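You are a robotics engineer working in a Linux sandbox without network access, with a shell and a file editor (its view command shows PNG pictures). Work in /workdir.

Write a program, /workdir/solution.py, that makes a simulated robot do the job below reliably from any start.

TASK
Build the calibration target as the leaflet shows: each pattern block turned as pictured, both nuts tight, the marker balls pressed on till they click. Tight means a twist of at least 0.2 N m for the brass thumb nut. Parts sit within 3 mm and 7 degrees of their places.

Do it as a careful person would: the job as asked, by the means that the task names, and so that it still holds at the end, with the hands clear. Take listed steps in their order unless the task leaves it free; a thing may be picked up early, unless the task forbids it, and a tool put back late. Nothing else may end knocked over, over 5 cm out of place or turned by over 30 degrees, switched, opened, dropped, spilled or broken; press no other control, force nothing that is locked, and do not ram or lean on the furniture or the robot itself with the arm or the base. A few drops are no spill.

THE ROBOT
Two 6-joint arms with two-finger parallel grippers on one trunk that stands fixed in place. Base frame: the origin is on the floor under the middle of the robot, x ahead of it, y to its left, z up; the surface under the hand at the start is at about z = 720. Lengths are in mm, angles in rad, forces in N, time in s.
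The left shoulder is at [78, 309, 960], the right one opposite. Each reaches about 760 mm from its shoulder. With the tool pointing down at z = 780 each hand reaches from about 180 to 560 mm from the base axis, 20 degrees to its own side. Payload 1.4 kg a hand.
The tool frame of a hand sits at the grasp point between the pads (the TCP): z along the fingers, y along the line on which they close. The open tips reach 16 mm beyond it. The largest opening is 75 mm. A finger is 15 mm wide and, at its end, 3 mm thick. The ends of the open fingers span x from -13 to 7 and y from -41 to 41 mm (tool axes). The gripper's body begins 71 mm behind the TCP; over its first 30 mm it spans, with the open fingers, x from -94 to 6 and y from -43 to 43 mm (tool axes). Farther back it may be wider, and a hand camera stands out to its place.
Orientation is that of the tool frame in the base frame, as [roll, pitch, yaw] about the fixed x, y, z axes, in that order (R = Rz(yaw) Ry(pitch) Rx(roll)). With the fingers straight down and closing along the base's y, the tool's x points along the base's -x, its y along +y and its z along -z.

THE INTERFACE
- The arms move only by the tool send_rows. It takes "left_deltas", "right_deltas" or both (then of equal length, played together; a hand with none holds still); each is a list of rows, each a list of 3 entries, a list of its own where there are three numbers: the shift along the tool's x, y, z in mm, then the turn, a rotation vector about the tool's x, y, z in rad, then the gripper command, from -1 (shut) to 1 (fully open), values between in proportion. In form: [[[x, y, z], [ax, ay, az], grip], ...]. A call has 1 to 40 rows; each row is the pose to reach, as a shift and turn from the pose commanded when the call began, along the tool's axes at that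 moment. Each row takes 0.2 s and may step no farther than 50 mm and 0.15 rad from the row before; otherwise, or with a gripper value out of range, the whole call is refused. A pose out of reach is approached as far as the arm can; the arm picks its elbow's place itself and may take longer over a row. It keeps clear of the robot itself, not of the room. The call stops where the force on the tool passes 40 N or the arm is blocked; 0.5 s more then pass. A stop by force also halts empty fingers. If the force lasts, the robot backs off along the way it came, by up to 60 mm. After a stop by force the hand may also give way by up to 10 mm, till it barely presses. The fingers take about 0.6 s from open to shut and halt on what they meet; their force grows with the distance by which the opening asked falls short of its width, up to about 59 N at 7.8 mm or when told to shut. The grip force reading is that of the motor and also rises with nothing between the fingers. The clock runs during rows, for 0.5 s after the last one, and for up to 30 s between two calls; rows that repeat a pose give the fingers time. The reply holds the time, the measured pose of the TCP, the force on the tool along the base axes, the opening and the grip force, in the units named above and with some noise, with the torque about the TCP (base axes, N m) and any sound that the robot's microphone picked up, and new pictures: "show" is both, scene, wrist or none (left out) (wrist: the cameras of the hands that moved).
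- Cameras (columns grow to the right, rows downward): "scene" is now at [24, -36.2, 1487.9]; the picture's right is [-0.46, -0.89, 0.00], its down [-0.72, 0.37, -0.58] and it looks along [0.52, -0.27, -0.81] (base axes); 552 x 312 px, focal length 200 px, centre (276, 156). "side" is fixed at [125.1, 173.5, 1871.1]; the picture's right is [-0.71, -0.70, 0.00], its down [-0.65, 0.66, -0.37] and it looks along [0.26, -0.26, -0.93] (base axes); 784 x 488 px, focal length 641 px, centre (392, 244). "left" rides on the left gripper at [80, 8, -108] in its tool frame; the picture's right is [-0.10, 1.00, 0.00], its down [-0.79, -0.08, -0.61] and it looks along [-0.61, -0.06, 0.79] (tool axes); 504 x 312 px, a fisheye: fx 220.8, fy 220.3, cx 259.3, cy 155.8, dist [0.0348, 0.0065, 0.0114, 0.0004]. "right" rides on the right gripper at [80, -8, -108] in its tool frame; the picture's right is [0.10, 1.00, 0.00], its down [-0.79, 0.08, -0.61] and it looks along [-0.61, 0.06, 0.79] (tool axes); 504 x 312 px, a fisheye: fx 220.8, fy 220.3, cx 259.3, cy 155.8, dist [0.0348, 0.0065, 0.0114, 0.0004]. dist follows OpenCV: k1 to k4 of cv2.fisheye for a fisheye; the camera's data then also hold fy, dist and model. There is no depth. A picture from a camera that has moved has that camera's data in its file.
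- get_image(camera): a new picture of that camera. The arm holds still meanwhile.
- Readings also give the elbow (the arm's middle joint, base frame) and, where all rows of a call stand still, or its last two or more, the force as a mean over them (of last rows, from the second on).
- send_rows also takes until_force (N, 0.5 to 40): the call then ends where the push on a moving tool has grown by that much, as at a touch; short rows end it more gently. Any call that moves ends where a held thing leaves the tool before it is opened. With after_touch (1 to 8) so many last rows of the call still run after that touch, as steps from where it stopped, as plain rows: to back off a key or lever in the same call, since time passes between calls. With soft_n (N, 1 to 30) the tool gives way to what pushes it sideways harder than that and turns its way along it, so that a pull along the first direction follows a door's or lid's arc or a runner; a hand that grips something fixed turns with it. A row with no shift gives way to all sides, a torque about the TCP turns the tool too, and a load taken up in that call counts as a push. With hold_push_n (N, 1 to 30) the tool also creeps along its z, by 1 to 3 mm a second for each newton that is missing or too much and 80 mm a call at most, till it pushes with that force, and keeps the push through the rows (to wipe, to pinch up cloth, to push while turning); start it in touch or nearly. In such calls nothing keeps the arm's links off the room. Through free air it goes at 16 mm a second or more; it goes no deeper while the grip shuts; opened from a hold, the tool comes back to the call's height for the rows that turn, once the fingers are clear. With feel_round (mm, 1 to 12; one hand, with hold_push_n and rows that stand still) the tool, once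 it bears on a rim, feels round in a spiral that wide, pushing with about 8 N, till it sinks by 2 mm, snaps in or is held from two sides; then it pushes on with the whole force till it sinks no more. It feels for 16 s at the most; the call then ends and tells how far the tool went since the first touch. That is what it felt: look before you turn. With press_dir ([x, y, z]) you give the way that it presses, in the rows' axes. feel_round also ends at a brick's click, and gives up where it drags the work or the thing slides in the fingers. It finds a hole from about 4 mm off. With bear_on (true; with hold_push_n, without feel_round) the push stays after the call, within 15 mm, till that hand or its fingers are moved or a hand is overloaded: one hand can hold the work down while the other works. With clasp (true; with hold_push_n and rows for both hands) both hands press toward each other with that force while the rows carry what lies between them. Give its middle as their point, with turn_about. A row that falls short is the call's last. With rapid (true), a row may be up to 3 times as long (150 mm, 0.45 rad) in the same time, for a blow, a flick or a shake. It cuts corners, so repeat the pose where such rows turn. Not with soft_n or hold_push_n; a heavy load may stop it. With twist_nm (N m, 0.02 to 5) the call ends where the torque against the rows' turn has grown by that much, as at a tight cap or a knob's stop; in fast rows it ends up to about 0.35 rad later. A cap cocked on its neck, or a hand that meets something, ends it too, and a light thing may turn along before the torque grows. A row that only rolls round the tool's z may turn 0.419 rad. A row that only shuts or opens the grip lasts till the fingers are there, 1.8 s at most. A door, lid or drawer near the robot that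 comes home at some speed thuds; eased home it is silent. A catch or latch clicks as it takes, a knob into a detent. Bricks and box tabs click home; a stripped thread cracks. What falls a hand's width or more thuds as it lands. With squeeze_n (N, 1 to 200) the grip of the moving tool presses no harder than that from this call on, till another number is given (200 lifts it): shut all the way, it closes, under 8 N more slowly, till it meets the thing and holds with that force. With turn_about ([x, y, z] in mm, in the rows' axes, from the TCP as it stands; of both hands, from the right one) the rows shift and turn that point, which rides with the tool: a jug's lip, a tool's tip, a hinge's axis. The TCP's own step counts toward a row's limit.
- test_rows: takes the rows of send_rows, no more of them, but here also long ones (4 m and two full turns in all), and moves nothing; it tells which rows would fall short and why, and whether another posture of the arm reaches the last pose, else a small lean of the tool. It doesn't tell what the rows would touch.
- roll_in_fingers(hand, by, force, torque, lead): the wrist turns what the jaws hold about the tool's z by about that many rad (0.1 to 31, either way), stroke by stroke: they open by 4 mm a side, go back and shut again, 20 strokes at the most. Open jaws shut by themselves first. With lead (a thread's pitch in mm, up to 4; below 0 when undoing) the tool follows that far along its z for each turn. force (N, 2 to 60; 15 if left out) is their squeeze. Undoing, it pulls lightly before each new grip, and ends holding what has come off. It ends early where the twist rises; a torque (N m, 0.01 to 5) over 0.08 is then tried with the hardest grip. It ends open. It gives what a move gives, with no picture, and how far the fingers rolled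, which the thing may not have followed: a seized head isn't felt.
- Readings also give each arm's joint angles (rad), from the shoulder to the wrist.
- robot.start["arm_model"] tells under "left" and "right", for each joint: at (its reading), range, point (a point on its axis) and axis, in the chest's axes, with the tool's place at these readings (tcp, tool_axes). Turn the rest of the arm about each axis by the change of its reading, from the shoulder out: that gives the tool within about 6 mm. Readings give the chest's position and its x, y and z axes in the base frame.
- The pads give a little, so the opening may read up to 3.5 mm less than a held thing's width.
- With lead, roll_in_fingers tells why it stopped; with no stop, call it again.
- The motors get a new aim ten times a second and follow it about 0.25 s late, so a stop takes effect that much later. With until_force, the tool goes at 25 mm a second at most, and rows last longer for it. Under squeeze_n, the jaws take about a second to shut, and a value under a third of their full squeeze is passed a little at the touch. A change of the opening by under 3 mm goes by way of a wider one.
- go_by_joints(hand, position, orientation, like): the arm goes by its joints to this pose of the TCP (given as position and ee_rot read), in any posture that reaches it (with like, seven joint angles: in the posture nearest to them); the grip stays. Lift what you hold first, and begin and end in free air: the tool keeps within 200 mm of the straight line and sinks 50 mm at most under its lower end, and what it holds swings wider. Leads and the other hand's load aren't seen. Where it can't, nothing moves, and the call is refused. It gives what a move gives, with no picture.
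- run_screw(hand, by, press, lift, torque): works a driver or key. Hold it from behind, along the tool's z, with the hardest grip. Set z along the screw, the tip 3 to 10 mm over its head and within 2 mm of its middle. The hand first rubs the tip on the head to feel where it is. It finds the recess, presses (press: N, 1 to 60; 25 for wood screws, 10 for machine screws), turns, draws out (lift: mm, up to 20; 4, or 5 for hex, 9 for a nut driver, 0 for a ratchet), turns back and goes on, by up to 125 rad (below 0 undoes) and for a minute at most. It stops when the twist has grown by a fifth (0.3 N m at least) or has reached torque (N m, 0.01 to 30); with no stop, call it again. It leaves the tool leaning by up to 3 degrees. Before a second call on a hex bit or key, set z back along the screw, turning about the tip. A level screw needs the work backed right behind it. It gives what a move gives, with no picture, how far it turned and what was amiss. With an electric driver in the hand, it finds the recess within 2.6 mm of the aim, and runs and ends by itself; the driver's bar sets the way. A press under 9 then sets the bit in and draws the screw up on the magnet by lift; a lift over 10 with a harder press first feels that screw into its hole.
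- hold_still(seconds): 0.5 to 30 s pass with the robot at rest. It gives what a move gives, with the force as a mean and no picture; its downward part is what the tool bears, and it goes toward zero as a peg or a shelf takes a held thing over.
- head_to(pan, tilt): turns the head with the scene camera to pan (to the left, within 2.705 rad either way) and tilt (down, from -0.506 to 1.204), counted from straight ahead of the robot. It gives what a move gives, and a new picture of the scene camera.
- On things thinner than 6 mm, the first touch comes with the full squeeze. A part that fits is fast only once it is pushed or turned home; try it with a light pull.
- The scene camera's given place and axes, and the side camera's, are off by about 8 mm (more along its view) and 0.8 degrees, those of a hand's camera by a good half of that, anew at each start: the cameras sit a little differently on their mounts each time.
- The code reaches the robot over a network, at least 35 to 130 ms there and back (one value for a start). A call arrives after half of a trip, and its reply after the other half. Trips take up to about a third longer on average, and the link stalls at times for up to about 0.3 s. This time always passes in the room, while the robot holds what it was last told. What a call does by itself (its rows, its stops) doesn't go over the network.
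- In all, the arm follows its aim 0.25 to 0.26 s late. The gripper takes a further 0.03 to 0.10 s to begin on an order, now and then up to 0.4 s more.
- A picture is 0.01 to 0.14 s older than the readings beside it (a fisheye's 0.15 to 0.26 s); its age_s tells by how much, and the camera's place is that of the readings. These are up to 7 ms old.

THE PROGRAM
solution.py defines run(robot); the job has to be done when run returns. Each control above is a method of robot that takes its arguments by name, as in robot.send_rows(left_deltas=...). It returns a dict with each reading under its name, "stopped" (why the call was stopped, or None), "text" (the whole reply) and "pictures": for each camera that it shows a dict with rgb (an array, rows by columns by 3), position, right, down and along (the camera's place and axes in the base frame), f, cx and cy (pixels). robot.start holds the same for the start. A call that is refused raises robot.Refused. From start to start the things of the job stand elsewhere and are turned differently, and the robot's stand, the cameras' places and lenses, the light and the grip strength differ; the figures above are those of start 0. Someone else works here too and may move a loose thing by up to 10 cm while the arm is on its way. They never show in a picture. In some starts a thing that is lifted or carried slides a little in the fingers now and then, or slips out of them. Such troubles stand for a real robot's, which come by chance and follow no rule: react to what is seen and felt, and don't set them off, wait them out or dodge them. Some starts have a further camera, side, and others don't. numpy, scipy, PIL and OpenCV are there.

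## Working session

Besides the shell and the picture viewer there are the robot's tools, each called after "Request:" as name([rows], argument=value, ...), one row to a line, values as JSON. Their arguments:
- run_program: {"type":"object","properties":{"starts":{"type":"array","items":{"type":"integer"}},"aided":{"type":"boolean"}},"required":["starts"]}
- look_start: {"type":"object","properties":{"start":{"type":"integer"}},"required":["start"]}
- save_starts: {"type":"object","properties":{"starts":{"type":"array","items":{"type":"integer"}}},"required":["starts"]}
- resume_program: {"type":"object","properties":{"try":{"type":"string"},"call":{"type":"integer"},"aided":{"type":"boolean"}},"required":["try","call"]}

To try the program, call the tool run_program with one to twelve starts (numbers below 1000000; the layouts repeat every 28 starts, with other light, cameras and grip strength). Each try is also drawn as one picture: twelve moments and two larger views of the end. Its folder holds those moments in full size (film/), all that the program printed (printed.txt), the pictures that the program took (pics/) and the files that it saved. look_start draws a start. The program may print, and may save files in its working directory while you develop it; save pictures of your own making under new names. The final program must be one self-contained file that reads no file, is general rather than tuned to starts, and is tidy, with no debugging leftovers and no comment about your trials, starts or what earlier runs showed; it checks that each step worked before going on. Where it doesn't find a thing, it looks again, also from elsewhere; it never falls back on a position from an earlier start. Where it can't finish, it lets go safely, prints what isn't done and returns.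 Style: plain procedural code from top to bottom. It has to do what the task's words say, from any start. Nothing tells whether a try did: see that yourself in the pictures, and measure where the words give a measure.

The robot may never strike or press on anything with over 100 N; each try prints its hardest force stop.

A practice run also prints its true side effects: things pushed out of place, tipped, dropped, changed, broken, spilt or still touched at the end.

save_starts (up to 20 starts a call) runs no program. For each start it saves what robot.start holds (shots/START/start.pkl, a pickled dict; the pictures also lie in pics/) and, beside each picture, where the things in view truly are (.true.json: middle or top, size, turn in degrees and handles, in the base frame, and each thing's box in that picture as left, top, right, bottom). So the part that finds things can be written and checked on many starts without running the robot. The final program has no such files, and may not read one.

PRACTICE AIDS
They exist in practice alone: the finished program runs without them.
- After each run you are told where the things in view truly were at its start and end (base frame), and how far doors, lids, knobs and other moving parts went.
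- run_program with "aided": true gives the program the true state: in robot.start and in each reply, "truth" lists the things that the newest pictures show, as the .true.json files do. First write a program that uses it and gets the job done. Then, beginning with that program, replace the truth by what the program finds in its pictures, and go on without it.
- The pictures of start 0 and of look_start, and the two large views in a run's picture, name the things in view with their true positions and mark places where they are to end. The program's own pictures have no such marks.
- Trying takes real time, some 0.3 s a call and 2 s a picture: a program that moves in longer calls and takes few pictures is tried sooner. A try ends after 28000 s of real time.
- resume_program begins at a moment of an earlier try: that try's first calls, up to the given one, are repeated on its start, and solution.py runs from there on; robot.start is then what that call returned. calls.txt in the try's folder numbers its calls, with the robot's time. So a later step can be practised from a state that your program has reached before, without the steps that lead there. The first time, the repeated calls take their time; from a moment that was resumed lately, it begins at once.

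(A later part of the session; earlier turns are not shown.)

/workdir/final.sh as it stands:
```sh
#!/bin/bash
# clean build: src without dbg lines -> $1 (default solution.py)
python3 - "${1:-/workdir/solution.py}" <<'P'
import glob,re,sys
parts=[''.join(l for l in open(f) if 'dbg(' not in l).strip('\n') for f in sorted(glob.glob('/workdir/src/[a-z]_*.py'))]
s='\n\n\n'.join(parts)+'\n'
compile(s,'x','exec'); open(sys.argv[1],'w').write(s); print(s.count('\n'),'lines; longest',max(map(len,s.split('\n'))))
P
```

View /workdir/runs/042_start243/film.png

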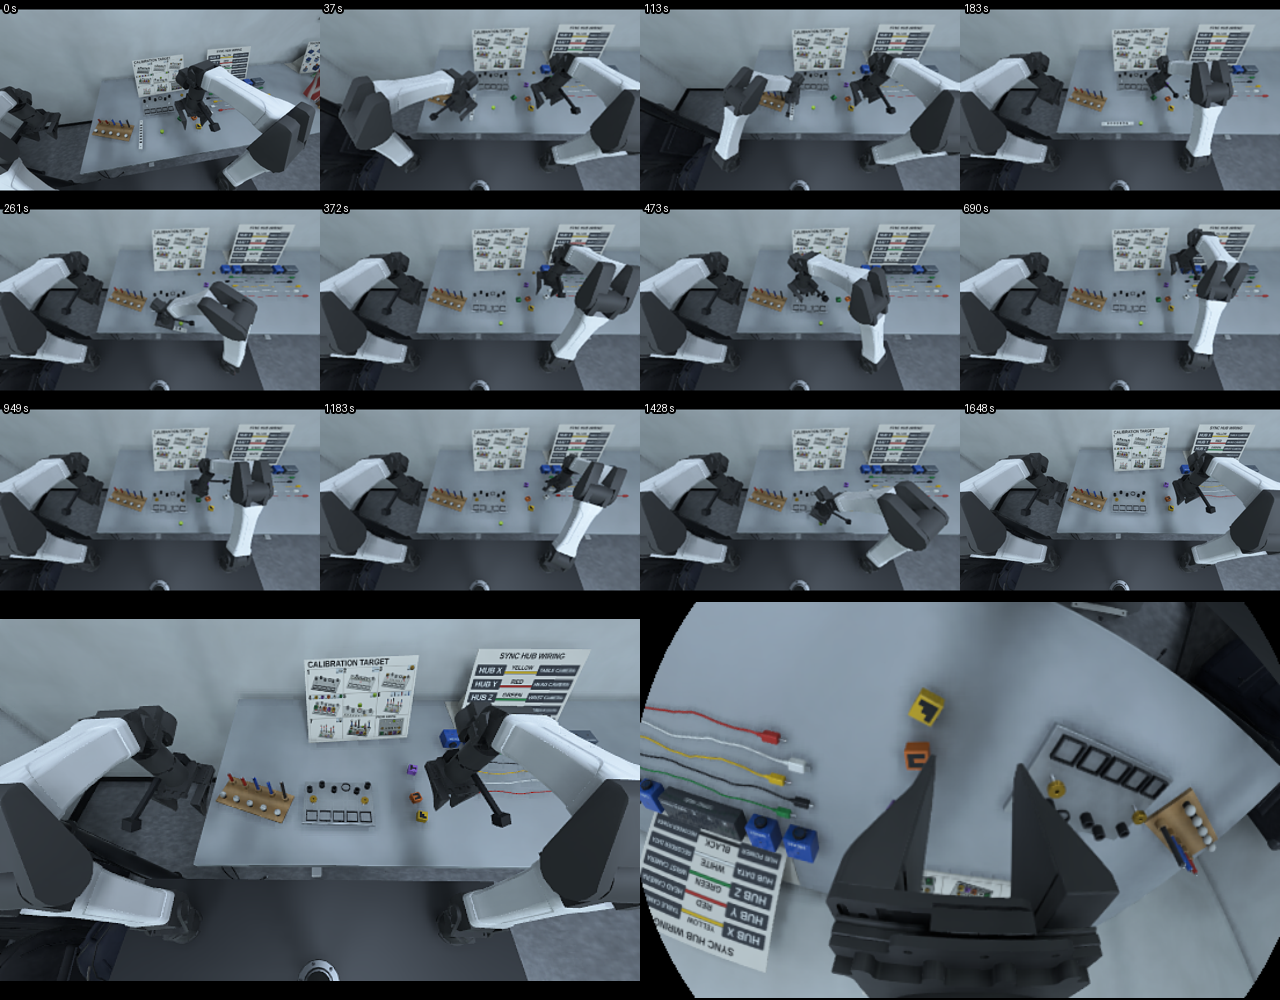

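```bash
cd /workdir && export OMP_NUM_THREADS=1 OPENBLAS_NUM_THREADS=1 && ./final.sh && python3 dev/check.py; grep -n "dbg\|pickle\|open(\|truth\|time\.\|import os\|show(" solution.py; echo ---; grep -n "#" solution.py | grep -v "# -----"; echo ---; grep -n "print(" solution.py; echo ---; diff tmp/clean_038.py solution.py; cp solution.py tmp/clean_043.py; rm -rf tmp/src_043; cp -r src tmp/src_043
```

```text
2197 lines; longest 128
unused ['finger_shapes']
arity surroundings line 1384
attributes never set {'choice', 'uniform', 'default_rng'}
1008:def marks_show(view, thing, T):
1024:        vote += marks_show(view, thing, seen) - marks_show(view, thing, seen @ flip)
1741:        and (seat.kind != "level" or marks_show(view, thing, fit.pose) > 0)
---
303:# width: across the grip; grip: the height at which it is held; sides: ways to grip it, seen from above;
304:# alike: turns in which it looks the same; lever: how far out a wrong turn tells;
305:# rim: how far above its seat it enters; catch: from how far aside it does so;
306:# rest: how far above its seat it comes to rest by itself.
370:# The bubble and the hole: height, facing, diameter of the plain face round them, and brightness against that face.
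795:# How far a part may be from where it is expected: shifts along, then turns about two level axes and the vertical.
1818:ASTRAY = 7.0  # a part so far beside its seat isn't pressed
1908:PATIENCE = 8  # setbacks in one step
---
2005:            print("setback:", why)
2189:        print("stopped:", why)
2190:        print("not done:", ", ".join(f"{seat.colour} {seat.kind}" for seat in job.seats if not seat.done) or "everything")
2196:            print("while letting go:", why)
---
542c542
< ARM_BOARD = box("black", 0, 0, 850, 895, 360, 850)
---
> ARM_BOARD = [(np.eye(4), [box("black", 0, 0, 850, 895, 360, 850)])]
595c595
<     job.robot, job.things, job.keep_off = robot, [], [(np.eye(4), [ARM_BOARD])]
---
>     job.robot, job.things, job.keep_off = robot, [], []
764c764
< def see_landmark(view, thing, learn=True, slack=0.0):
---
> def see_landmark(view, thing, learn=True, slack=0.0, least=0.63):
773c773
<     if fit.share < 0.63 or fit.count < 60:
---
>     if fit.share < least or fit.count < 60:
1115c1115
<     start, heights = arm.local, np.maximum(relief(bodies_but(arm.load), 18), TABLE + 14)
---
>     start, heights = arm.local, np.maximum(relief(bodies_but(arm.load) + ARM_BOARD, 18), TABLE + 14)
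1196,1197c1196,1197
< def surroundings(*left_out):
<     return {margin: relief(bodies_but(*left_out), margin) for margin in (2, 7, 15)}
---
> def surroundings(*left_out, overhead=ARM_BOARD):
>     return {margin: relief(bodies_but(*left_out) + overhead, margin) for margin in (2, 7, 15)}
1370a1371,1380
> def raised(tool, up):
>     """The tool lifted, and on the way drawn out from under the board that carries the arms."""
>     return shift([np.clip(235 - tool[0, 3], 0, 1.6 * (up - 8)), 0, up]) @ tool
> 
> 
> def gap_to_board(tool, opening):
>     corners, P = corners_of(ARM_BOARD[0][1]), apply(tool, np.r_[finger_cloud(opening), HAND_CLOUD])
>     return norm(P - P.clip(corners.min(0), corners.max(0))).min()
> 
> 
1372,1373c1382,1384
<     """How a hand that lies on its side can draw a far part nearer, with its lower fingertip on the part's far edge."""
<     T, around, best = place_of(thing), surroundings(thing), IMPOSSIBLE
---
>     """How a hand that lies on its side can draw a part nearer, or out from under the board that carries the arms,
>     with its lower fingertip on the part's far edge."""
>     T, around, best = place_of(thing), surroundings(thing, overhead=[]), IMPOSSIBLE
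1378c1389
<         heading = bearing(arm.name, middle) + turn
---
>         heading, opening = (bearing(arm.name, middle) + turn, 50.0) if middle[0] > 260 else (np.pi + turn, 16.0)
1382c1393
<                 and middle[0] - out[0] * far > 260 for far in range(10, 121, 10)]
---
>                 and middle[0] - out[0] * far > min(middle[0], 260) for far in range(10, 121, 10)]
1386,1387c1397,1398
<                 @ pose(rz(side * np.pi / 2)) @ shift([0, side * 27.5, -16])
<             cost = sum(strain(arm, P) + crowding(around, P, 50) for P in (tool, shift(way) @ tool))
---
>                 @ pose(rz(side * np.pi / 2)) @ shift([0, side * (opening / 2 + 2.5), -16])
>             cost = sum(strain(arm, P) + crowding(around, P, opening) for P in (tool, shift(way) @ tool))
1389,1390c1400,1401
<             if cost < best.cost:
<                 best = Record(cost=cost, arm=arm, grip=inv(T) @ tool, way=way)
---
>             if cost < best.cost and min(gap_to_board(raised(tool, up), opening) for up in (8, 22, 50)) > 23:
>                 best = Record(cost=cost, arm=arm, grip=inv(T) @ tool, way=way, opening=opening)
1499c1510,1511
<     """Picks out the plate or rack in the overviews and confirms it in the hands' views, which calibrates the arms."""
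---
>     """Picks out the plate or rack in the overviews and confirms it in the hands' views, which calibrates the arms.
>     The clearest matches come first, as a row of pockets also matches one pocket off."""
1504,1505c1516,1518
<         missed = [view for view in order if not see_landmark(view, thing)]
<         missed = [view for view in missed if not see_landmark(view, thing)]
---
>         missed = order
>         for least in (0.88, 0.8, 0.72, 0.63):
>             missed = [view for view in missed if not see_landmark(view, thing, least=least)]
1574c1587
<     arm.opening, heights, views = 75.0, relief(bodies_but(), 18), []
---
>     arm.opening, heights, views = 75.0, relief(bodies_but() + ARM_BOARD, 18), []
2012,2023c2025,2038
<     arm.opening = 50.0
<     travel(arm, shift(Z * 50) @ place_of(thing) @ plan.grip)
<     for up in (22, 8):
<         tool = pose(turned, see_waiting(look_round(arm), thing)[:3, 3]) @ plan.grip
<         glide(arm, shift(Z * up) @ tool, 4)
<     before, n = place_of(thing), int(norm(plan.way) / 4)
<     force = plan.way / norm(plan.way) - 2.5 * Z
<     send(arm, [pulled(arm, tool, force * share) for share in eased(8)] + [pulled(arm, tool, force)] * 2)
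<     send(arm, [pulled(arm, shift(plan.way * share) @ tool, force) for share in [*eased(n), 1, 1]])
<     ease(arm)
<     put(thing, shift(plan.way) @ before)
<     glide(arm, shift(Z * 60) @ arm.local, 5)
---
>     arm.opening = plan.opening
>     travel(arm, raised(place_of(thing) @ plan.grip, 50))
>     try:
>         for up in (22, 8):
>             tool = pose(turned, see_waiting(look_round(arm), thing)[:3, 3]) @ plan.grip
>             glide(arm, raised(tool, up), 4)
>         before, n = place_of(thing), int(norm(plan.way) / 4)
>         force = plan.way / norm(plan.way) - 2.5 * Z
>         send(arm, [pulled(arm, tool, force * share) for share in eased(8)] + [pulled(arm, tool, force)] * 2)
>         send(arm, [pulled(arm, shift(plan.way * share) @ tool, force) for share in [*eased(n), 1, 1]])
>         ease(arm)
>         put(thing, shift(plan.way) @ before)
>     finally:
>         glide(arm, raised(arm.local, 60), 5)
```

```bash
cd /workdir && export OMP_NUM_THREADS=1 OPENBLAS_NUM_THREADS=1 && (timeout 500 python3 dev/dry.py $(seq 0 13) > tmp/dry_a.txt 2>&1 & timeout 500 python3 dev/dry.py $(seq 14 27) > tmp/dry_b.txt 2>&1; wait); cat tmp/dry_a.txt tmp/dry_b.txt | sed 's/,q\[[^]]*\]//g' | cut -c1-190
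```

```text
0: 546,-96->425,-120 ba0 nu0 bl0 bl0 | po33> po25> ba16> ba41 ba41 66
1: 538,16->425,0 bl0 bl0 bl0 | bl25> po41 ba41 46
2: 562,78->425,15 ba0 bl0 bl0 | bl49> ba41 42
3: 536,-104->425,-135 ba0 bl0 le0 | bl25> po25> po25> ba41 73
4: 542,-64->425,0 ba0 bl0 le0 | bl25> po41 ba41 48
5: 590,-98->425,-60 ba0 nu0 bl0 | bl41> po25> po41 63
6: 620,-88->425,-45 ba0 bl0 bl0 | bl41> le41> po41 ba16> 69
7: 526,-98->425,-60 bl0 | ba0>(2.0) bl25> po25> po41 ba41 51
14: 538,-138->425,-150 ba0 le0 | po49 po33> ba41 44
15: 582,-116->425,-60 ba0 nu0 bl0 le0 | po25> po41 ba41 57
16: 522,-8->425,-15 bl0 bl0 | nu41> bl0> po41 ba41 31
17: 578,-44->425,-60 bl0 bl0 bl0 | ba0>(1.7) bl49> po25> po41 69
18: 600,-94->425,-135 ba0 nu0 bl0 | bl41> le49> po25> po25> ba41 72
19: 620,-102->425,-60 ba0 bl0 le0 | RAKEnut(-2.8,120,t1.1) nu49> bl25> po25> po41 ba41 79
20: 540,-46->425,-15 ba0 | bl41> po41 35
21: 592,-142->425,-165 ba0 bl0 bl0 bl0 | po41 po41 ba41 72
```

Request:
run_program(starts=[280,281,282,283,284,285,286,287,288,289,290,291])

```text
start 280: the program ran to its end; ended at 1821 s after 849 calls; force stops 0; side effects: none; picture: runs/043_start280/film.png
truly, at the start (base frame, mm): green pattern block middle [347.0, -465.0, 732.0], turned 56.0 degrees; white pattern block middle [650.0, -399.0, 732.0], turned 141.0 degrees; orange pattern block middle [371.0, -94.0, 732.0], turned -137.0 degrees; purple pattern block middle [461.0, -332.0, 732.0], turned -144.0 degrees; yellow pattern block middle [353.0, -226.0, 732.0], turned 154.0 degrees; striped scale bar middle [311.0, 26.0, 727.0], turned 96.0 degrees; round bubble level middle [518.0, -382.0, 729.0], turned 163.0 degrees; blue marker post middle [594.0, 195.0, 773.0], turned -2.0 degrees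; red marker post middle [597.0, 301.0, 761.0], turned -2.0 degrees; black marker post middle [590.0, 89.0, 786.0], turned -2.0 degrees; red marker post middle [596.0, 248.0, 761.0], turned -2.0 degrees; blue marker post middle [592.0, 142.0, 773.0], turned -2.0 degrees; brass thumb nut middle [348.0, -158.0, 728.0], turned -36.0 degrees; brass thumb nut middle [561.0, -293.0, 728.0], turned -4.0 degrees; marker ball middle [534.0, 303.0, 744.0], turned -2.0 degrees; marker ball middle [532.0, 250.0, 744.0], turned -2.0 degrees
truly, at the end (base frame, mm): green pattern block middle [379.0, -22.0, 746.0], turned -91.0 degrees; white pattern block middle [378.0, -68.0, 746.0], turned -91.0 degrees; orange pattern block middle [377.0, -114.0, 746.0], turned -91.0 degrees; purple pattern block middle [376.0, -159.0, 746.0], turned -91.0 degrees; yellow pattern block middle [375.0, -206.0, 746.0], turned -91.0 degrees; striped scale bar middle [428.0, -114.0, 741.0], turned 89.0 degrees; round bubble level middle [497.0, -144.0, 743.0], turned -168.0 degrees; blue marker post middle [499.0, -223.0, 777.0], turned -33.0 degrees; red marker post middle [476.0, -182.0, 765.0], turned -46.0 degrees; black marker post middle [482.0, -100.0, 790.0], turned -31.0 degrees; red marker post middle [503.0, -57.0, 765.0], turned -32.0 degrees; blue marker post middle [482.0, -12.0, 777.0], turned -16.0 degrees; brass thumb nut middle [429.0, -27.0, 755.0], turned -69.0 degrees; brass thumb nut middle [426.0, -203.0, 755.0], turned -20.0 degrees; marker ball middle [503.0, -57.0, 804.0], turned -47.0 degrees; marker ball middle [482.0, -100.0, 854.0], turned -47.0 degrees

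start 281: the program ran to its end; ended at 1708 s after 813 calls; force stops 0; side effects: none; picture: runs/043_start281/film.png
truly, at the start (base frame, mm): green pattern block middle [396.0, -400.0, 732.0], turned 96.0 degrees; white pattern block middle [384.0, 83.0, 732.0], turned -109.0 degrees; orange pattern block middle [559.0, -202.0, 732.0], turned 65.0 degrees; purple pattern block middle [360.0, 17.0, 732.0], turned -13.0 degrees; yellow pattern block middle [378.0, -80.0, 732.0], turned 101.0 degrees; striped scale bar middle [291.0, -199.0, 727.0], turned -94.0 degrees; round bubble level middle [559.0, -320.0, 729.0], turned -122.0 degrees; blue marker post middle [490.0, 319.0, 773.0], turned 16.0 degrees; red marker post middle [460.0, 421.0, 761.0], turned 16.0 degrees; black marker post middle [520.0, 217.0, 786.0], turned 16.0 degrees; red marker post middle [475.0, 370.0, 761.0], turned 16.0 degrees; blue marker post middle [505.0, 268.0, 773.0], turned 16.0 degrees; brass thumb nut middle [507.0, -255.0, 728.0], turned -74.0 degrees; brass thumb nut middle [477.0, -201.0, 728.0], turned -43.0 degrees; marker ball middle [399.0, 403.0, 744.0], turned 16.0 degrees; marker ball middle [414.0, 352.0, 744.0], turned 16.0 degrees
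truly, at the end (base frame, mm): green pattern block middle [379.0, 89.0, 746.0], turned -92.0 degrees; white pattern block middle [378.0, 44.0, 746.0], turned -92.0 degrees; orange pattern block middle [375.0, -2.0, 746.0], turned -93.0 degrees; purple pattern block middle [374.0, -48.0, 746.0], turned -93.0 degrees; yellow pattern block middle [372.0, -94.0, 746.0], turned -92.0 degrees; striped scale bar middle [426.0, -3.0, 741.0], turned -92.0 degrees; round bubble level middle [495.0, -35.0, 743.0], turned -94.0 degrees; blue marker post middle [496.0, -113.0, 777.0], turned -33.0 degrees; red marker post middle [473.0, -72.0, 765.0], turned -47.0 degrees; black marker post middle [481.0, 9.0, 790.0], turned -2.0 degrees; red marker post middle [503.0, 53.0, 765.0], turned -17.0 degrees; blue marker post middle [482.0, 97.0, 777.0], turned -2.0 degrees; brass thumb nut middle [422.0, -92.0, 755.0], turned -69.0 degrees; brass thumb nut middle [430.0, 84.0, 755.0], turned -47.0 degrees; marker ball middle [496.0, -113.0, 829.0], turned -33.0 degrees; marker ball middle [481.0, 9.0, 854.0], turned -18.0 degrees

start 282: the program ran to its end; ended at 1888 s after 937 calls; force stops 0; side effects: none; picture: runs/043_start282/film.png
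truly, at the start (base frame, mm): green pattern block middle [647.0, -115.0, 732.0], turned 152.0 degrees; white pattern block middle [394.0, -336.0, 732.0], turned -59.0 degrees; orange pattern block middle [406.0, -103.0, 732.0], turned -64.0 degrees; purple pattern block middle [394.0, 190.0, 732.0], turned 160.0 degrees; yellow pattern block middle [440.0, -217.0, 732.0], turned -58.0 degrees; striped scale bar middle [393.0, 36.0, 727.0], turned -96.0 degrees; round bubble level middle [329.0, -224.0, 729.0], turned -160.0 degrees; blue marker post middle [426.0, 377.0, 773.0], turned 2.0 degrees; red marker post middle [422.0, 483.0, 761.0], turned 2.0 degrees; black marker post middle [429.0, 271.0, 786.0], turned 2.0 degrees; red marker post middle [424.0, 430.0, 761.0], turned 2.0 degrees; blue marker post middle [428.0, 324.0, 773.0], turned 2.0 degrees; brass thumb nut middle [299.0, -132.0, 728.0], turned -110.0 degrees; brass thumb nut middle [277.0, 12.0, 728.0], turned -134.0 degrees; marker ball middle [358.0, 481.0, 744.0], turned 2.0 degrees; marker ball middle [360.0, 428.0, 744.0], turned 2.0 degrees
truly, at the end (base frame, mm): green pattern block middle [369.0, 138.0, 746.0], turned -87.0 degrees; white pattern block middle [371.0, 92.0, 746.0], turned -87.0 degrees; orange pattern block middle [373.0, 45.0, 746.0], turned -88.0 degrees; purple pattern block middle [375.0, 0.0, 746.0], turned -88.0 degrees; yellow pattern block middle [378.0, -46.0, 746.0], turned -88.0 degrees; striped scale bar middle [423.0, 48.0, 741.0], turned -87.0 degrees; round bubble level middle [494.0, 23.0, 743.0], turned -174.0 degrees; blue marker post middle [502.0, -55.0, 777.0], turned -42.0 degrees; red marker post middle [476.0, -16.0, 765.0], turned -57.0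 degrees; black marker post middle [477.0, 67.0, 790.0], turned -27.0 degrees; red marker post middle [494.0, 112.0, 765.0], turned -39.0 degrees; blue marker post middle [470.0, 154.0, 777.0], turned -12.0 degrees; brass thumb nut middle [427.0, -40.0, 755.0], turned -169.0 degrees; brass thumb nut middle [419.0, 136.0, 755.0], turned -132.0 degrees; marker ball middle [477.0, 67.0, 854.0], turned -57.0 degrees; marker ball middle [470.0, 154.0, 829.0], turned -27.0 degrees
setback: the white bar has moved

start 283: the program ran to its end; ended at 1842 s after 867 calls; force stops 0; side effects: none; picture: runs/043_start283/film.png
truly, at the start (base frame, mm): green pattern block middle [411.0, -340.0, 732.0], turned -165.0 degrees; white pattern block middle [582.0, -414.0, 732.0], turned 79.0 degrees; orange pattern block middle [457.0, -462.0, 732.0], turned 144.0 degrees; purple pattern block middle [591.0, -292.0, 732.0], turned -97.0 degrees; yellow pattern block middle [362.0, -73.0, 732.0], turned 23.0 degrees; striped scale bar middle [303.0, -2.0, 727.0], turned -8.0 degrees; round bubble level middle [331.0, -270.0, 729.0], turned -114.0 degrees; blue marker post middle [522.0, 196.0, 773.0], turned -17.0 degrees; red marker post middle [553.0, 298.0, 761.0], turned -17.0 degrees; black marker post middle [491.0, 95.0, 786.0], turned -17.0 degrees; red marker post middle [537.0, 247.0, 761.0], turned -17.0 degrees; blue marker post middle [506.0, 145.0, 773.0], turned -17.0 degrees; brass thumb nut middle [294.0, -205.0, 728.0], turned -150.0 degrees; brass thumb nut middle [496.0, -329.0, 728.0], turned -143.0 degrees; marker ball middle [491.0, 316.0, 744.0], turned -17.0 degrees; marker ball middle [476.0, 265.0, 744.0], turned -17.0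 degrees
truly, at the end (base frame, mm): green pattern block middle [387.0, -37.0, 746.0], turned -90.0 degrees; white pattern block middle [387.0, -84.0, 746.0], turned -90.0 degrees; orange pattern block middle [387.0, -130.0, 746.0], turned -91.0 degrees; purple pattern block middle [387.0, -175.0, 746.0], turned -90.0 degrees; yellow pattern block middle [386.0, -221.0, 746.0], turned -90.0 degrees; striped scale bar middle [437.0, -129.0, 741.0], turned 90.0 degrees; round bubble level middle [507.0, -158.0, 743.0], turned -145.0 degrees; blue marker post middle [490.0, -26.0, 777.0], turned -45.0 degrees; red marker post middle [487.0, -196.0, 765.0], turned -75.0 degrees; black marker post middle [491.0, -114.0, 790.0], turned -30.0 degrees; red marker post middle [511.0, -70.0, 765.0], turned -60.0 degrees; blue marker post middle [510.0, -236.0, 777.0], turned -60.0 degrees; brass thumb nut middle [437.0, -42.0, 755.0], turned 149.0 degrees; brass thumb nut middle [436.0, -218.0, 755.0], turned -160.0 degrees; marker ball middle [491.0, -114.0, 854.0], turned -59.0 degrees; marker ball middle [490.0, -26.0, 829.0], turned -45.0 degrees
setback: the block doesn't sit right

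start 284: the program ran to its end; ended at 1708 s after 836 calls; force stops 0; side effects: none; picture: runs/043_start284/film.png
truly, at the start (base frame, mm): green pattern block middle [584.0, -291.0, 732.0], turned 53.0 degrees; white pattern block middle [358.0, -146.0, 732.0], turned 163.0 degrees; orange pattern block middle [235.0, -343.0, 732.0], turned -14.0 degrees; purple pattern block middle [290.0, -198.0, 732.0], turned -48.0 degrees; yellow pattern block middle [596.0, -382.0, 732.0], turned -61.0 degrees; striped scale bar middle [285.0, 33.0, 727.0], turned -119.0 degrees; round bubble level middle [553.0, -208.0, 729.0], turned 26.0 degrees; blue marker post middle [574.0, 263.0, 773.0], turned -26.0 degrees; red marker post middle [621.0, 358.0, 761.0], turned -26.0 degrees; black marker post middle [527.0, 168.0, 786.0], turned -26.0 degrees; red marker post middle [598.0, 311.0, 761.0], turned -26.0 degrees; blue marker post middle [551.0, 216.0, 773.0], turned -26.0 degrees; brass thumb nut middle [397.0, -219.0, 728.0], turned 98.0 degrees; brass thumb nut middle [454.0, -247.0, 728.0], turned -102.0 degrees; marker ball middle [564.0, 387.0, 744.0], turned -26.0 degrees; marker ball middle [540.0, 339.0, 744.0], turned -26.0 degrees
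truly, at the end (base frame, mm): green pattern block middle [389.0, 80.0, 746.0], turned -91.0 degrees; white pattern block middle [387.0, 34.0, 746.0], turned -91.0 degrees; orange pattern block middle [386.0, -12.0, 746.0], turned -92.0 degrees; purple pattern block middle [385.0, -58.0, 746.0], turned -91.0 degrees; yellow pattern block middle [383.0, -104.0, 746.0], turned -92.0 degrees; striped scale bar middle [436.0, -13.0, 741.0], turned -92.0 degrees; round bubble level middle [505.0, -43.0, 743.0], turned 40.0 degrees; blue marker post middle [491.0, 89.0, 777.0], turned -46.0 degrees; red marker post middle [512.0, 44.0, 765.0], turned -65.0 degrees; black marker post middle [491.0, 1.0, 790.0], turned -46.0 degrees; red marker post middle [484.0, -81.0, 765.0], turned -79.0 degrees; blue marker post middle [507.0, -122.0, 777.0], turned -62.0 degrees; brass thumb nut middle [433.0, -102.0, 755.0], turned 83.0 degrees; brass thumb nut middle [438.0, 74.0, 755.0], turned -104.0 degrees; marker ball middle [512.0, 44.0, 804.0], turned -62.0 degrees; marker ball middle [507.0, -122.0, 829.0], turned -76.0 degrees
setback: the white block has moved

start 285: the program ran to its end; ended at 1726 s after 825 calls; force stops 0; side effects: none; picture: runs/043_start285/film.png
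truly, at the start (base frame, mm): green pattern block middle [300.0, -107.0, 732.0], turned -77.0 degrees; white pattern block middle [563.0, -428.0, 732.0], turned -67.0 degrees; orange pattern block middle [644.0, -432.0, 732.0], turned -80.0 degrees; purple pattern block middle [384.0, -349.0, 732.0], turned 168.0 degrees; yellow pattern block middle [667.0, -326.0, 732.0], turned -157.0 degrees; striped scale bar middle [339.0, 34.0, 727.0], turned 11.0 degrees; round bubble level middle [517.0, -293.0, 729.0], turned -111.0 degrees; blue marker post middle [504.0, 227.0, 773.0], turned 6.0 degrees; red marker post middle [494.0, 333.0, 761.0], turned 6.0 degrees; black marker post middle [515.0, 122.0, 786.0], turned 6.0 degrees; red marker post middle [499.0, 280.0, 761.0], turned 6.0 degrees; blue marker post middle [510.0, 175.0, 773.0], turned 6.0 degrees; brass thumb nut middle [325.0, -390.0, 728.0], turned -75.0 degrees; brass thumb nut middle [462.0, -216.0, 728.0], turned 120.0 degrees; marker ball middle [430.0, 326.0, 744.0], turned 6.0 degrees; marker ball middle [435.0, 273.0, 744.0], turned 6.0 degrees
truly, at the end (base frame, mm): green pattern block middle [392.0, 20.0, 746.0], turned -91.0 degrees; white pattern block middle [391.0, -26.0, 746.0], turned -91.0 degrees; orange pattern block middle [390.0, -72.0, 746.0], turned -91.0 degrees; purple pattern block middle [389.0, -119.0, 746.0], turned -91.0 degrees; yellow pattern block middle [388.0, -164.0, 746.0], turned -91.0 degrees; striped scale bar middle [439.0, -73.0, 741.0], turned 89.0 degrees; round bubble level middle [510.0, -102.0, 743.0], turned -81.0 degrees; blue marker post middle [494.0, 30.0, 777.0], turned -16.0 degrees; red marker post middle [489.0, -140.0, 765.0], turned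 -45.0 degrees; black marker post middle [494.0, -58.0, 790.0], turned -17.0 degrees; red marker post middle [515.0, -15.0, 765.0], turned -16.0 degrees; blue marker post middle [512.0, -181.0, 777.0], turned -46.0 degrees; brass thumb nut middle [441.0, 15.0, 755.0], turned -16.0 degrees; brass thumb nut middle [438.0, -161.0, 755.0], turned 90.0 degrees; marker ball middle [494.0, 30.0, 829.0], turned -31.0 degrees; marker ball middle [489.0, -140.0, 804.0], turned -31.0 degrees
setback: the white bar has moved

start 286: the program ran to its end; ended at 1942 s after 876 calls; force stops 0; side effects: none; picture: runs/043_start286/film.png
truly, at the start (base frame, mm): green pattern block middle [648.0, -279.0, 732.0], turned 52.0 degrees; white pattern block middle [500.0, -214.0, 732.0], turned 88.0 degrees; orange pattern block middle [412.0, -270.0, 732.0], turned 31.0 degrees; purple pattern block middle [514.0, -99.0, 732.0], turned -8.0 degrees; yellow pattern block middle [504.0, -397.0, 732.0], turned -67.0 degrees; striped scale bar middle [436.0, -16.0, 727.0], turned 17.0 degrees; round bubble level middle [674.0, -346.0, 729.0], turned 135.0 degrees; blue marker post middle [583.0, 231.0, 773.0], turned -4.0 degrees; red marker post middle [591.0, 337.0, 761.0], turned -4.0 degrees; black marker post middle [576.0, 126.0, 786.0], turned -4.0 degrees; red marker post middle [587.0, 284.0, 761.0], turned -4.0 degrees; blue marker post middle [580.0, 179.0, 773.0], turned -4.0 degrees; brass thumb nut middle [544.0, -262.0, 728.0], turned 110.0 degrees; brass thumb nut middle [334.0, -268.0, 728.0], turned 159.0 degrees; marker ball middle [527.0, 342.0, 744.0], turned -4.0 degrees; marker ball middle [523.0, 289.0, 744.0], turned -4.0 degrees
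truly, at the end (base frame, mm): green pattern block middle [373.0, 45.0, 746.0], turned -96.0 degrees; white pattern block middle [368.0, 0.0, 746.0], turned -95.0 degrees; orange pattern block middle [364.0, -46.0, 746.0], turned -96.0 degrees; purple pattern block middle [361.0, -92.0, 746.0], turned -96.0 degrees; yellow pattern block middle [356.0, -138.0, 746.0], turned -96.0 degrees; striped scale bar middle [415.0, -50.0, 741.0], turned 85.0 degrees; round bubble level middle [482.0, -85.0, 743.0], turned 161.0 degrees; blue marker post middle [479.0, -163.0, 777.0], turned -50.0 degrees; red marker post middle [494.0, 2.0, 765.0], turned -50.0 degrees; black marker post middle [470.0, -40.0, 790.0], turned -20.0 degrees; red marker post middle [459.0, -121.0, 765.0], turned -49.0 degrees; blue marker post middle [476.0, 48.0, 777.0], turned -20.0 degrees; brass thumb nut middle [422.0, 37.0, 755.0], turned 122.0 degrees; brass thumb nut middle [407.0, -139.0, 755.0], turned 137.0 degrees; marker ball middle [459.0, -121.0, 804.0], turned -65.0 degrees; marker ball middle [470.0, -40.0, 854.0], turned -35.0 degrees
setback: the white bar has moved

start 287: the program ran to its end; ended at 1803 s after 841 calls; force stops 0; side effects: none; picture: runs/043_start287/film.png
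truly, at the start (base frame, mm): green pattern block middle [380.0, -69.0, 732.0], turned 7.0 degrees; white pattern block middle [338.0, -249.0, 732.0], turned 117.0 degrees; orange pattern block middle [425.0, -378.0, 732.0], turned 129.0 degrees; purple pattern block middle [341.0, -315.0, 732.0], turned 132.0 degrees; yellow pattern block middle [588.0, -452.0, 732.0], turned 81.0 degrees; striped scale bar middle [618.0, 165.0, 727.0], turned -97.0 degrees; round bubble level middle [445.0, -322.0, 729.0], turned -89.0 degrees; blue marker post middle [502.0, 225.0, 773.0], turned 5.0 degrees; red marker post middle [492.0, 331.0, 761.0], turned 5.0 degrees; black marker post middle [512.0, 120.0, 786.0], turned 5.0 degrees; red marker post middle [497.0, 278.0, 761.0], turned 5.0 degrees; blue marker post middle [507.0, 172.0, 773.0], turned 5.0 degrees; brass thumb nut middle [494.0, -323.0, 728.0], turned -156.0 degrees; brass thumb nut middle [579.0, -348.0, 728.0], turned -22.0 degrees; marker ball middle [429.0, 325.0, 744.0], turned 5.0 degrees; marker ball middle [434.0, 272.0, 744.0], turned 5.0 degrees
truly, at the end (base frame, mm): green pattern block middle [385.0, 19.0, 746.0], turned -91.0 degrees; white pattern block middle [384.0, -27.0, 746.0], turned -91.0 degrees; orange pattern block middle [383.0, -73.0, 746.0], turned -91.0 degrees; purple pattern block middle [382.0, -119.0, 746.0], turned -91.0 degrees; yellow pattern block middle [381.0, -165.0, 746.0], turned -91.0 degrees; striped scale bar middle [432.0, -73.0, 741.0], turned 89.0 degrees; round bubble level middle [502.0, -103.0, 743.0], turned -59.0 degrees; blue marker post middle [487.0, 29.0, 777.0], turned -16.0 degrees; red marker post middle [482.0, -141.0, 765.0], turned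 -46.0 degrees; black marker post middle [488.0, -59.0, 790.0], turned -16.0 degrees; red marker post middle [508.0, -15.0, 765.0], turned -16.0 degrees; blue marker post middle [506.0, -181.0, 777.0], turned -46.0 degrees; brass thumb nut middle [434.0, 14.0, 755.0], turned -141.0 degrees; brass thumb nut middle [432.0, -162.0, 755.0], turned -35.0 degrees; marker ball middle [508.0, -15.0, 804.0], turned -31.0 degrees; marker ball middle [482.0, -141.0, 804.0], turned -31.0 degrees
setback: the green block has moved

start 288: the program ran to its end; ended at 1820 s after 865 calls; force stops 0; side effects: none; picture: runs/043_start288/film.png
truly, at the start (base frame, mm): green pattern block middle [394.0, -78.0, 732.0], turned 29.0 degrees; white pattern block middle [397.0, 62.0, 732.0], turned 7.0 degrees; orange pattern block middle [437.0, -305.0, 732.0], turned 78.0 degrees; purple pattern block middle [572.0, -408.0, 732.0], turned 113.0 degrees; yellow pattern block middle [569.0, -334.0, 732.0], turned -148.0 degrees; striped scale bar middle [455.0, -43.0, 727.0], turned -97.0 degrees; round bubble level middle [678.0, -384.0, 729.0], turned -127.0 degrees; blue marker post middle [416.0, 264.0, 773.0], turned 21.0 degrees; red marker post middle [378.0, 364.0, 761.0], turned 21.0 degrees; black marker post middle [454.0, 165.0, 786.0], turned 21.0 degrees; red marker post middle [397.0, 314.0, 761.0], turned 21.0 degrees; blue marker post middle [435.0, 215.0, 773.0], turned 21.0 degrees; brass thumb nut middle [567.0, -275.0, 728.0], turned -150.0 degrees; brass thumb nut middle [499.0, -249.0, 728.0], turned -82.0 degrees; marker ball middle [318.0, 341.0, 744.0], turned 21.0 degrees; marker ball middle [337.0, 291.0, 744.0], turned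 21.0 degrees
truly, at the end (base frame, mm): green pattern block middle [379.0, 54.0, 746.0], turned -92.0 degrees; white pattern block middle [377.0, 8.0, 746.0], turned -92.0 degrees; orange pattern block middle [376.0, -38.0, 746.0], turned -92.0 degrees; purple pattern block middle [374.0, -84.0, 746.0], turned -92.0 degrees; yellow pattern block middle [372.0, -130.0, 746.0], turned -93.0 degrees; striped scale bar middle [426.0, -39.0, 741.0], turned -92.0 degrees; round bubble level middle [495.0, -70.0, 743.0], turned -97.0 degrees; blue marker post middle [496.0, -148.0, 777.0], turned -17.0 degrees; red marker post middle [473.0, -107.0, 765.0], turned -32.0 degrees; black marker post middle [480.0, -26.0, 790.0], turned 13.0 degrees; red marker post middle [502.0, 18.0, 765.0], turned -17.0 degrees; blue marker post middle [481.0, 62.0, 777.0], turned -2.0 degrees; brass thumb nut middle [422.0, -128.0, 755.0], turned -148.0 degrees; brass thumb nut middle [429.0, 48.0, 755.0], turned -66.0 degrees; marker ball middle [481.0, 62.0, 829.0], turned -76.0 degrees; marker ball middle [502.0, 18.0, 804.0], turned 43.0 degrees

start 289: the program ran to its end; ended at 2198 s after 1087 calls; force stops 0; side effects: none; picture: runs/043_start289/film.png
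truly, at the start (base frame, mm): green pattern block middle [513.0, 142.0, 732.0], turned -149.0 degrees; white pattern block middle [652.0, -305.0, 732.0], turned 74.0 degrees; orange pattern block middle [730.0, -266.0, 732.0], turned 62.0 degrees; purple pattern block middle [463.0, 8.0, 732.0], turned 69.0 degrees; yellow pattern block middle [505.0, -203.0, 732.0], turned -8.0 degrees; striped scale bar middle [325.0, -191.0, 727.0], turned -60.0 degrees; round bubble level middle [728.0, -168.0, 729.0], turned -25.0 degrees; blue marker post middle [499.0, 340.0, 773.0], turned 23.0 degrees; red marker post middle [457.0, 437.0, 761.0], turned 23.0 degrees; black marker post middle [542.0, 242.0, 786.0], turned 23.0 degrees; red marker post middle [478.0, 388.0, 761.0], turned 23.0 degrees; blue marker post middle [520.0, 291.0, 773.0], turned 23.0 degrees; brass thumb nut middle [594.0, -170.0, 728.0], turned -154.0 degrees; brass thumb nut middle [780.0, -367.0, 728.0], turned -169.0 degrees; marker ball middle [398.0, 411.0, 744.0], turned 23.0 degrees; marker ball middle [420.0, 363.0, 744.0], turned 23.0 degrees
truly, at the end (base frame, mm): green pattern block middle [372.0, 92.0, 746.0], turned -91.0 degrees; white pattern block middle [371.0, 47.0, 746.0], turned -91.0 degrees; orange pattern block middle [370.0, 0.0, 746.0], turned -91.0 degrees; purple pattern block middle [370.0, -45.0, 746.0], turned -91.0 degrees; yellow pattern block middle [369.0, -91.0, 746.0], turned -91.0 degrees; striped scale bar middle [421.0, 1.0, 741.0], turned 89.0 degrees; round bubble level middle [491.0, -29.0, 743.0], turned -11.0 degrees; blue marker post middle [493.0, -107.0, 777.0], turned -26.0 degrees; red marker post middle [470.0, -67.0, 765.0], turned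 -31.0 degrees; black marker post middle [475.0, 15.0, 790.0], turned -3.0 degrees; red marker post middle [496.0, 59.0, 765.0], turned -17.0 degrees; blue marker post middle [474.0, 103.0, 777.0], turned 0.0 degrees; brass thumb nut middle [422.0, 88.0, 755.0], turned -152.0 degrees; brass thumb nut middle [420.0, -88.0, 755.0], turned -168.0 degrees; marker ball middle [475.0, 15.0, 854.0], turned -1.0 degrees; marker ball middle [470.0, -67.0, 804.0], turned -30.0 degrees
setback: a part has moved
setback: the ball doesn't go in
setback: the ball doesn't go in

start 290: the program ran to its end; ended at 1679 s after 814 calls; force stops 0; side effects: none; picture: runs/043_start290/film.png
truly, at the start (base frame, mm): green pattern block middle [350.0, 167.0, 732.0], turned -118.0 degrees; white pattern block middle [268.0, -211.0, 732.0], turned 115.0 degrees; orange pattern block middle [579.0, -323.0, 732.0], turned -170.0 degrees; purple pattern block middle [505.0, 229.0, 732.0], turned 126.0 degrees; yellow pattern block middle [581.0, -155.0, 732.0], turned 170.0 degrees; striped scale bar middle [335.0, -8.0, 727.0], turned -118.0 degrees; round bubble level middle [521.0, -239.0, 729.0], turned -43.0 degrees; blue marker post middle [386.0, 369.0, 773.0], turned -9.0 degrees; red marker post middle [402.0, 474.0, 761.0], turned -9.0 degrees; black marker post middle [370.0, 264.0, 786.0], turned -9.0 degrees; red marker post middle [394.0, 421.0, 761.0], turned -9.0 degrees; blue marker post middle [378.0, 317.0, 773.0], turned -9.0 degrees; brass thumb nut middle [464.0, -268.0, 728.0], turned -77.0 degrees; brass thumb nut middle [502.0, -120.0, 728.0], turned -154.0 degrees; marker ball middle [339.0, 483.0, 744.0], turned -9.0 degrees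; marker ball middle [331.0, 431.0, 744.0], turned -9.0 degrees
truly, at the end (base frame, mm): green pattern block middle [384.0, 141.0, 746.0], turned -87.0 degrees; white pattern block middle [386.0, 95.0, 746.0], turned -87.0 degrees; orange pattern block middle [388.0, 48.0, 746.0], turned -88.0 degrees; purple pattern block middle [391.0, 2.0, 746.0], turned -87.0 degrees; yellow pattern block middle [392.0, -44.0, 746.0], turned -88.0 degrees; striped scale bar middle [439.0, 50.0, 741.0], turned -87.0 degrees; round bubble level middle [510.0, 26.0, 743.0], turned -11.0 degrees; blue marker post middle [485.0, 157.0, 777.0], turned -28.0 degrees; red marker post middle [509.0, 114.0, 765.0], turned -57.0 degrees; black marker post middle [491.0, 69.0, 790.0], turned -27.0 degrees; red marker post middle [491.0, -13.0, 765.0], turned -72.0 degrees; blue marker post middle [517.0, -52.0, 777.0], turned -42.0 degrees; brass thumb nut middle [434.0, 139.0, 755.0], turned -60.0 degrees; brass thumb nut middle [442.0, -37.0, 755.0], turned -166.0 degrees; marker ball middle [517.0, -52.0, 829.0], turned -58.0 degrees; marker ball middle [509.0, 114.0, 804.0], turned -72.0 degrees
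setback: a part has moved

start 291: the program ran to its end; ended at 1741 s after 796 calls; force stops 0; side effects: none; picture: runs/043_start291/film.png
truly, at the start (base frame, mm): green pattern block middle [338.0, -123.0, 732.0], turned -112.0 degrees; white pattern block middle [507.0, -364.0, 732.0], turned 132.0 degrees; orange pattern block middle [357.0, -353.0, 732.0], turned 41.0 degrees; purple pattern block middle [446.0, -353.0, 732.0], turned -75.0 degrees; yellow pattern block middle [602.0, -313.0, 732.0], turned -143.0 degrees; striped scale bar middle [452.0, -62.0, 727.0], turned -95.0 degrees; round bubble level middle [401.0, -164.0, 729.0], turned 88.0 degrees; blue marker post middle [447.0, 283.0, 773.0], turned 16.0 degrees; red marker post middle [418.0, 385.0, 761.0], turned 16.0 degrees; black marker post middle [475.0, 181.0, 786.0], turned 16.0 degrees; red marker post middle [432.0, 334.0, 761.0], turned 16.0 degrees; blue marker post middle [461.0, 232.0, 773.0], turned 16.0 degrees; brass thumb nut middle [540.0, -288.0, 728.0], turned 103.0 degrees; brass thumb nut middle [456.0, -277.0, 728.0], turned -22.0 degrees; marker ball middle [357.0, 368.0, 744.0], turned 16.0 degrees; marker ball middle [371.0, 317.0, 744.0], turned 16.0 degrees
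truly, at the end (base frame, mm): green pattern block middle [378.0, 66.0, 746.0], turned -90.0 degrees; white pattern block middle [378.0, 20.0, 746.0], turned -90.0 degrees; orange pattern block middle [378.0, -26.0, 746.0], turned -90.0 degrees; purple pattern block middle [379.0, -73.0, 746.0], turned -89.0 degrees; yellow pattern block middle [378.0, -119.0, 746.0], turned -90.0 degrees; striped scale bar middle [428.0, -26.0, 741.0], turned -90.0 degrees; round bubble level middle [499.0, -53.0, 743.0], turned 103.0 degrees; blue marker post middle [503.0, -132.0, 777.0], turned -29.0 degrees; red marker post middle [479.0, -92.0, 765.0], turned -45.0 degrees; black marker post middle [483.0, -10.0, 790.0], turned 0.0 degrees; red marker post middle [502.0, 34.0, 765.0], turned -15.0 degrees; blue marker post middle [480.0, 78.0, 777.0], turned 1.0 degrees; brass thumb nut middle [428.0, 62.0, 755.0], turned 119.0 degrees; brass thumb nut middle [429.0, -114.0, 755.0], turned -25.0 degrees; marker ball middle [480.0, 78.0, 829.0], turned -30.0 degrees; marker ball middle [483.0, -10.0, 854.0], turned -15.0 degrees
```

```bash
cd /workdir && cat dev/ends.py && python3 dev/ends.py 043 s; python3 -c "
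from PIL import Image; print(Image.open('tmp/v.png').size)"; ls runs/043_start289 runs/043_start289/film; tail -5 runs/043_start289/calls.txt | cut -c1-200; for d in runs/043_*; do echo $d $(grep -ci "snap\|click" $d/calls.txt) $(grep -ci "thud\|left the tool" $d/calls.txt); done
```

```text
"""ends.py RUN : last hand picture + final scene crop of each try -> tmp/v.png"""
import sys,glob,re
from PIL import Image, ImageDraw
ds=sorted(glob.glob(f'runs/0{sys.argv[1]}_start*')); W,H=400,250; out=Image.new('RGB',(W*4,H*((len(ds)+3)//4)))
for i,d in enumerate(ds):
    if sys.argv[2:]:
        im=Image.open(sorted(glob.glob(d+'/film/*'))[-1]).crop((220,135,428,265)).resize((W,H),Image.LANCZOS)
    else:
        f=max(glob.glob(d+'/pics/*.png'),key=lambda f:int(re.search(r'pics/(\d+)',f)[1])); im=Image.open(f).crop((52,0,452,250))
    ImageDraw.Draw(im).text((3,3),d[-3:],fill='yellow'); out.paste(im,(i%4*W,i//4*H))
out.save('tmp/v.png')
runs/043_start289:
calls.txt
film
film.png
pics
printed.txt
solution.py

runs/043_start289/film:
00_0s.png
01_53s.png
02_131s.png
03_225s.png
04_357s.png
05_496s.png
06_772s.png
07_1017s.png
08_1262s.png
09_1559s.png
10_1822s.png
11_2198s.png
1083 2188.1 s get_image
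1084 2189.1 s send_rows
1085 2190.5 s send_rows
1086 2193.2 s send_rows
1087 2198.3 s send_rows
runs/043_start280 0 0
runs/043_start281 0 0
runs/043_start282 0 0
runs/043_start283 0 0
runs/043_start284 0 0
runs/043_start285 0 0
runs/043_start286 0 0
runs/043_start287 0 0
runs/043_start288 0 0
runs/043_start289 0 0
runs/043_start290 0 0
runs/043_start291 0 0Traceback (most recent call last):
    fh = fp.fileno()
         ^^^^^^^^^
AttributeError: '_idat' object has no attribute 'fileno'

During handling of the above exception, another exception occurred:

Traceback (most recent call last):
  File "/workdir/dev/ends.py", line 11, in <module>
    out.save('tmp/v.png')
    ~~~~~~~~^^^^^^^^^^^^^
ValueError: cannot write empty image
Traceback (most recent call last):
  File "<string>", line 2, in <module>
    from PIL import Image; print(Image.open('tmp/v.png').size)
                                 ~~~~~~~~~~^^^^^^^^^^^^^
PIL.UnidentifiedImageError: cannot identify image file 'tmp/v.png'
```

View /workdir/tmp/v.png

```bash
cd /workdir && python3 dev/ends.py 43 && cp tmp/v.png tmp/v_hand43.png && python3 dev/ends.py 43 s && cp tmp/v.png tmp/v_scene43.png && cmp solution.py runs/043_start280/solution.py && echo "solution.py is the one that ran"
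cat > tmp/fit43.py <<'E'
import numpy as np
# order: 5 blocks, bar, level, then posts and nuts (sorted by y below)
D={280:"379 -22 378 -68 377 -114 376 -159 375 -206 428 -114 497 -144 499 -223 476 -182 482 -100 503 -57 482 -12 429 -27 426 -203",
281:"379 89 378 44 375 -2 374 -48 372 -94 426 -3 495 -35 496 -113 473 -72 481 9 503 53 482 97 422 -92 430 84",
282:"369 138 371 92 373 45 375 0 378 -46 423 48 494 23 502 -55 476 -16 477 67 494 112 470 154 427 -40 419 136",
283:"387 -37 387 -84 387 -130 387 -175 386 -221 437 -129 507 -158 490 -26 487 -196 491 -114 511 -70 510 -236 437 -42 436 -218",
284:"389 80 387 34 386 -12 385 -58 383 -104 436 -13 505 -43 491 89 512 44 491 1 484 -81 507 -122 433 -102 438 74",
285:"392 20 391 -26 390 -72 389 -119 388 -164 439 -73 510 -102 494 30 489 -140 494 -58 515 -15 512 -181 441 15 438 -161",
286:"373 45 368 0 364 -46 361 -92 356 -138 415 -50 482 -85 479 -163 494 2 470 -40 459 -121 476 48 422 37 407 -139",
287:"385 19 384 -27 383 -73 382 -119 381 -165 432 -73 502 -103 487 29 482 -141 488 -59 508 -15 506 -181 434 14 432 -162",
288:"379 54 377 8 376 -38 374 -84 372 -130 426 -39 495 -70 496 -148 473 -107 480 -26 502 18 481 62 422 -128 429 48",
289:"372 92 371 47 370 0 370 -45 369 -91 421 1 491 -29 493 -107 470 -67 475 15 496 59 474 103 422 88 420 -88",
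290:"384 141 386 95 388 48 391 2 392 -44 439 50 510 26 485 157 509 114 491 69 491 -13 517 -52 434 139 442 -37",
291:"378 66 378 20 378 -26 379 -73 378 -119 428 -26 499 -53 503 -132 479 -92 483 -10 502 34 480 78 428 62 429 -114"}
g={'__name__':'x'}; exec(open('solution.py').read(),g); g['job'].plate=None
S=g['leaflet_steps'](); at=lambda k:sorted([s.local[:2,3] for s in S if s.kind==k],key=lambda p:-p[1])
M=np.array(at('block')+at('bar')+at('level')+at('post')+at('nut'))@[1,1j]
for s,t in D.items():
    P=np.array(t.split(),float).reshape(-1,2); P=np.r_[P[:7],sorted(P[7:12],key=lambda p:-p[1]),sorted(P[12:],key=lambda p:-p[1])]@[1,1j]
    a,b=M-M.mean(),P-P.mean(); r=(a.conj()*b).sum(); r/=abs(r)
    print(s,'plate yaw %.1f'%np.degrees(np.angle(r)),'worst offset %.1f mm'%abs(a*r-b).max())
E
python3 tmp/fit43.py
```

```text
solution.py is the one that ranTraceback (most recent call last):
  File "/workdir/tmp/fit43.py", line 16, in <module>
    S=g['leaflet_steps'](); at=lambda k:sorted([s.local[:2,3] for s in S if s.kind==k],key=lambda p:-p[1])
  File "<string>", line 319, in leaflet_steps
  File "<string>", line 572, in place_of
AttributeError: 'NoneType' object has no attribute 'on'
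```

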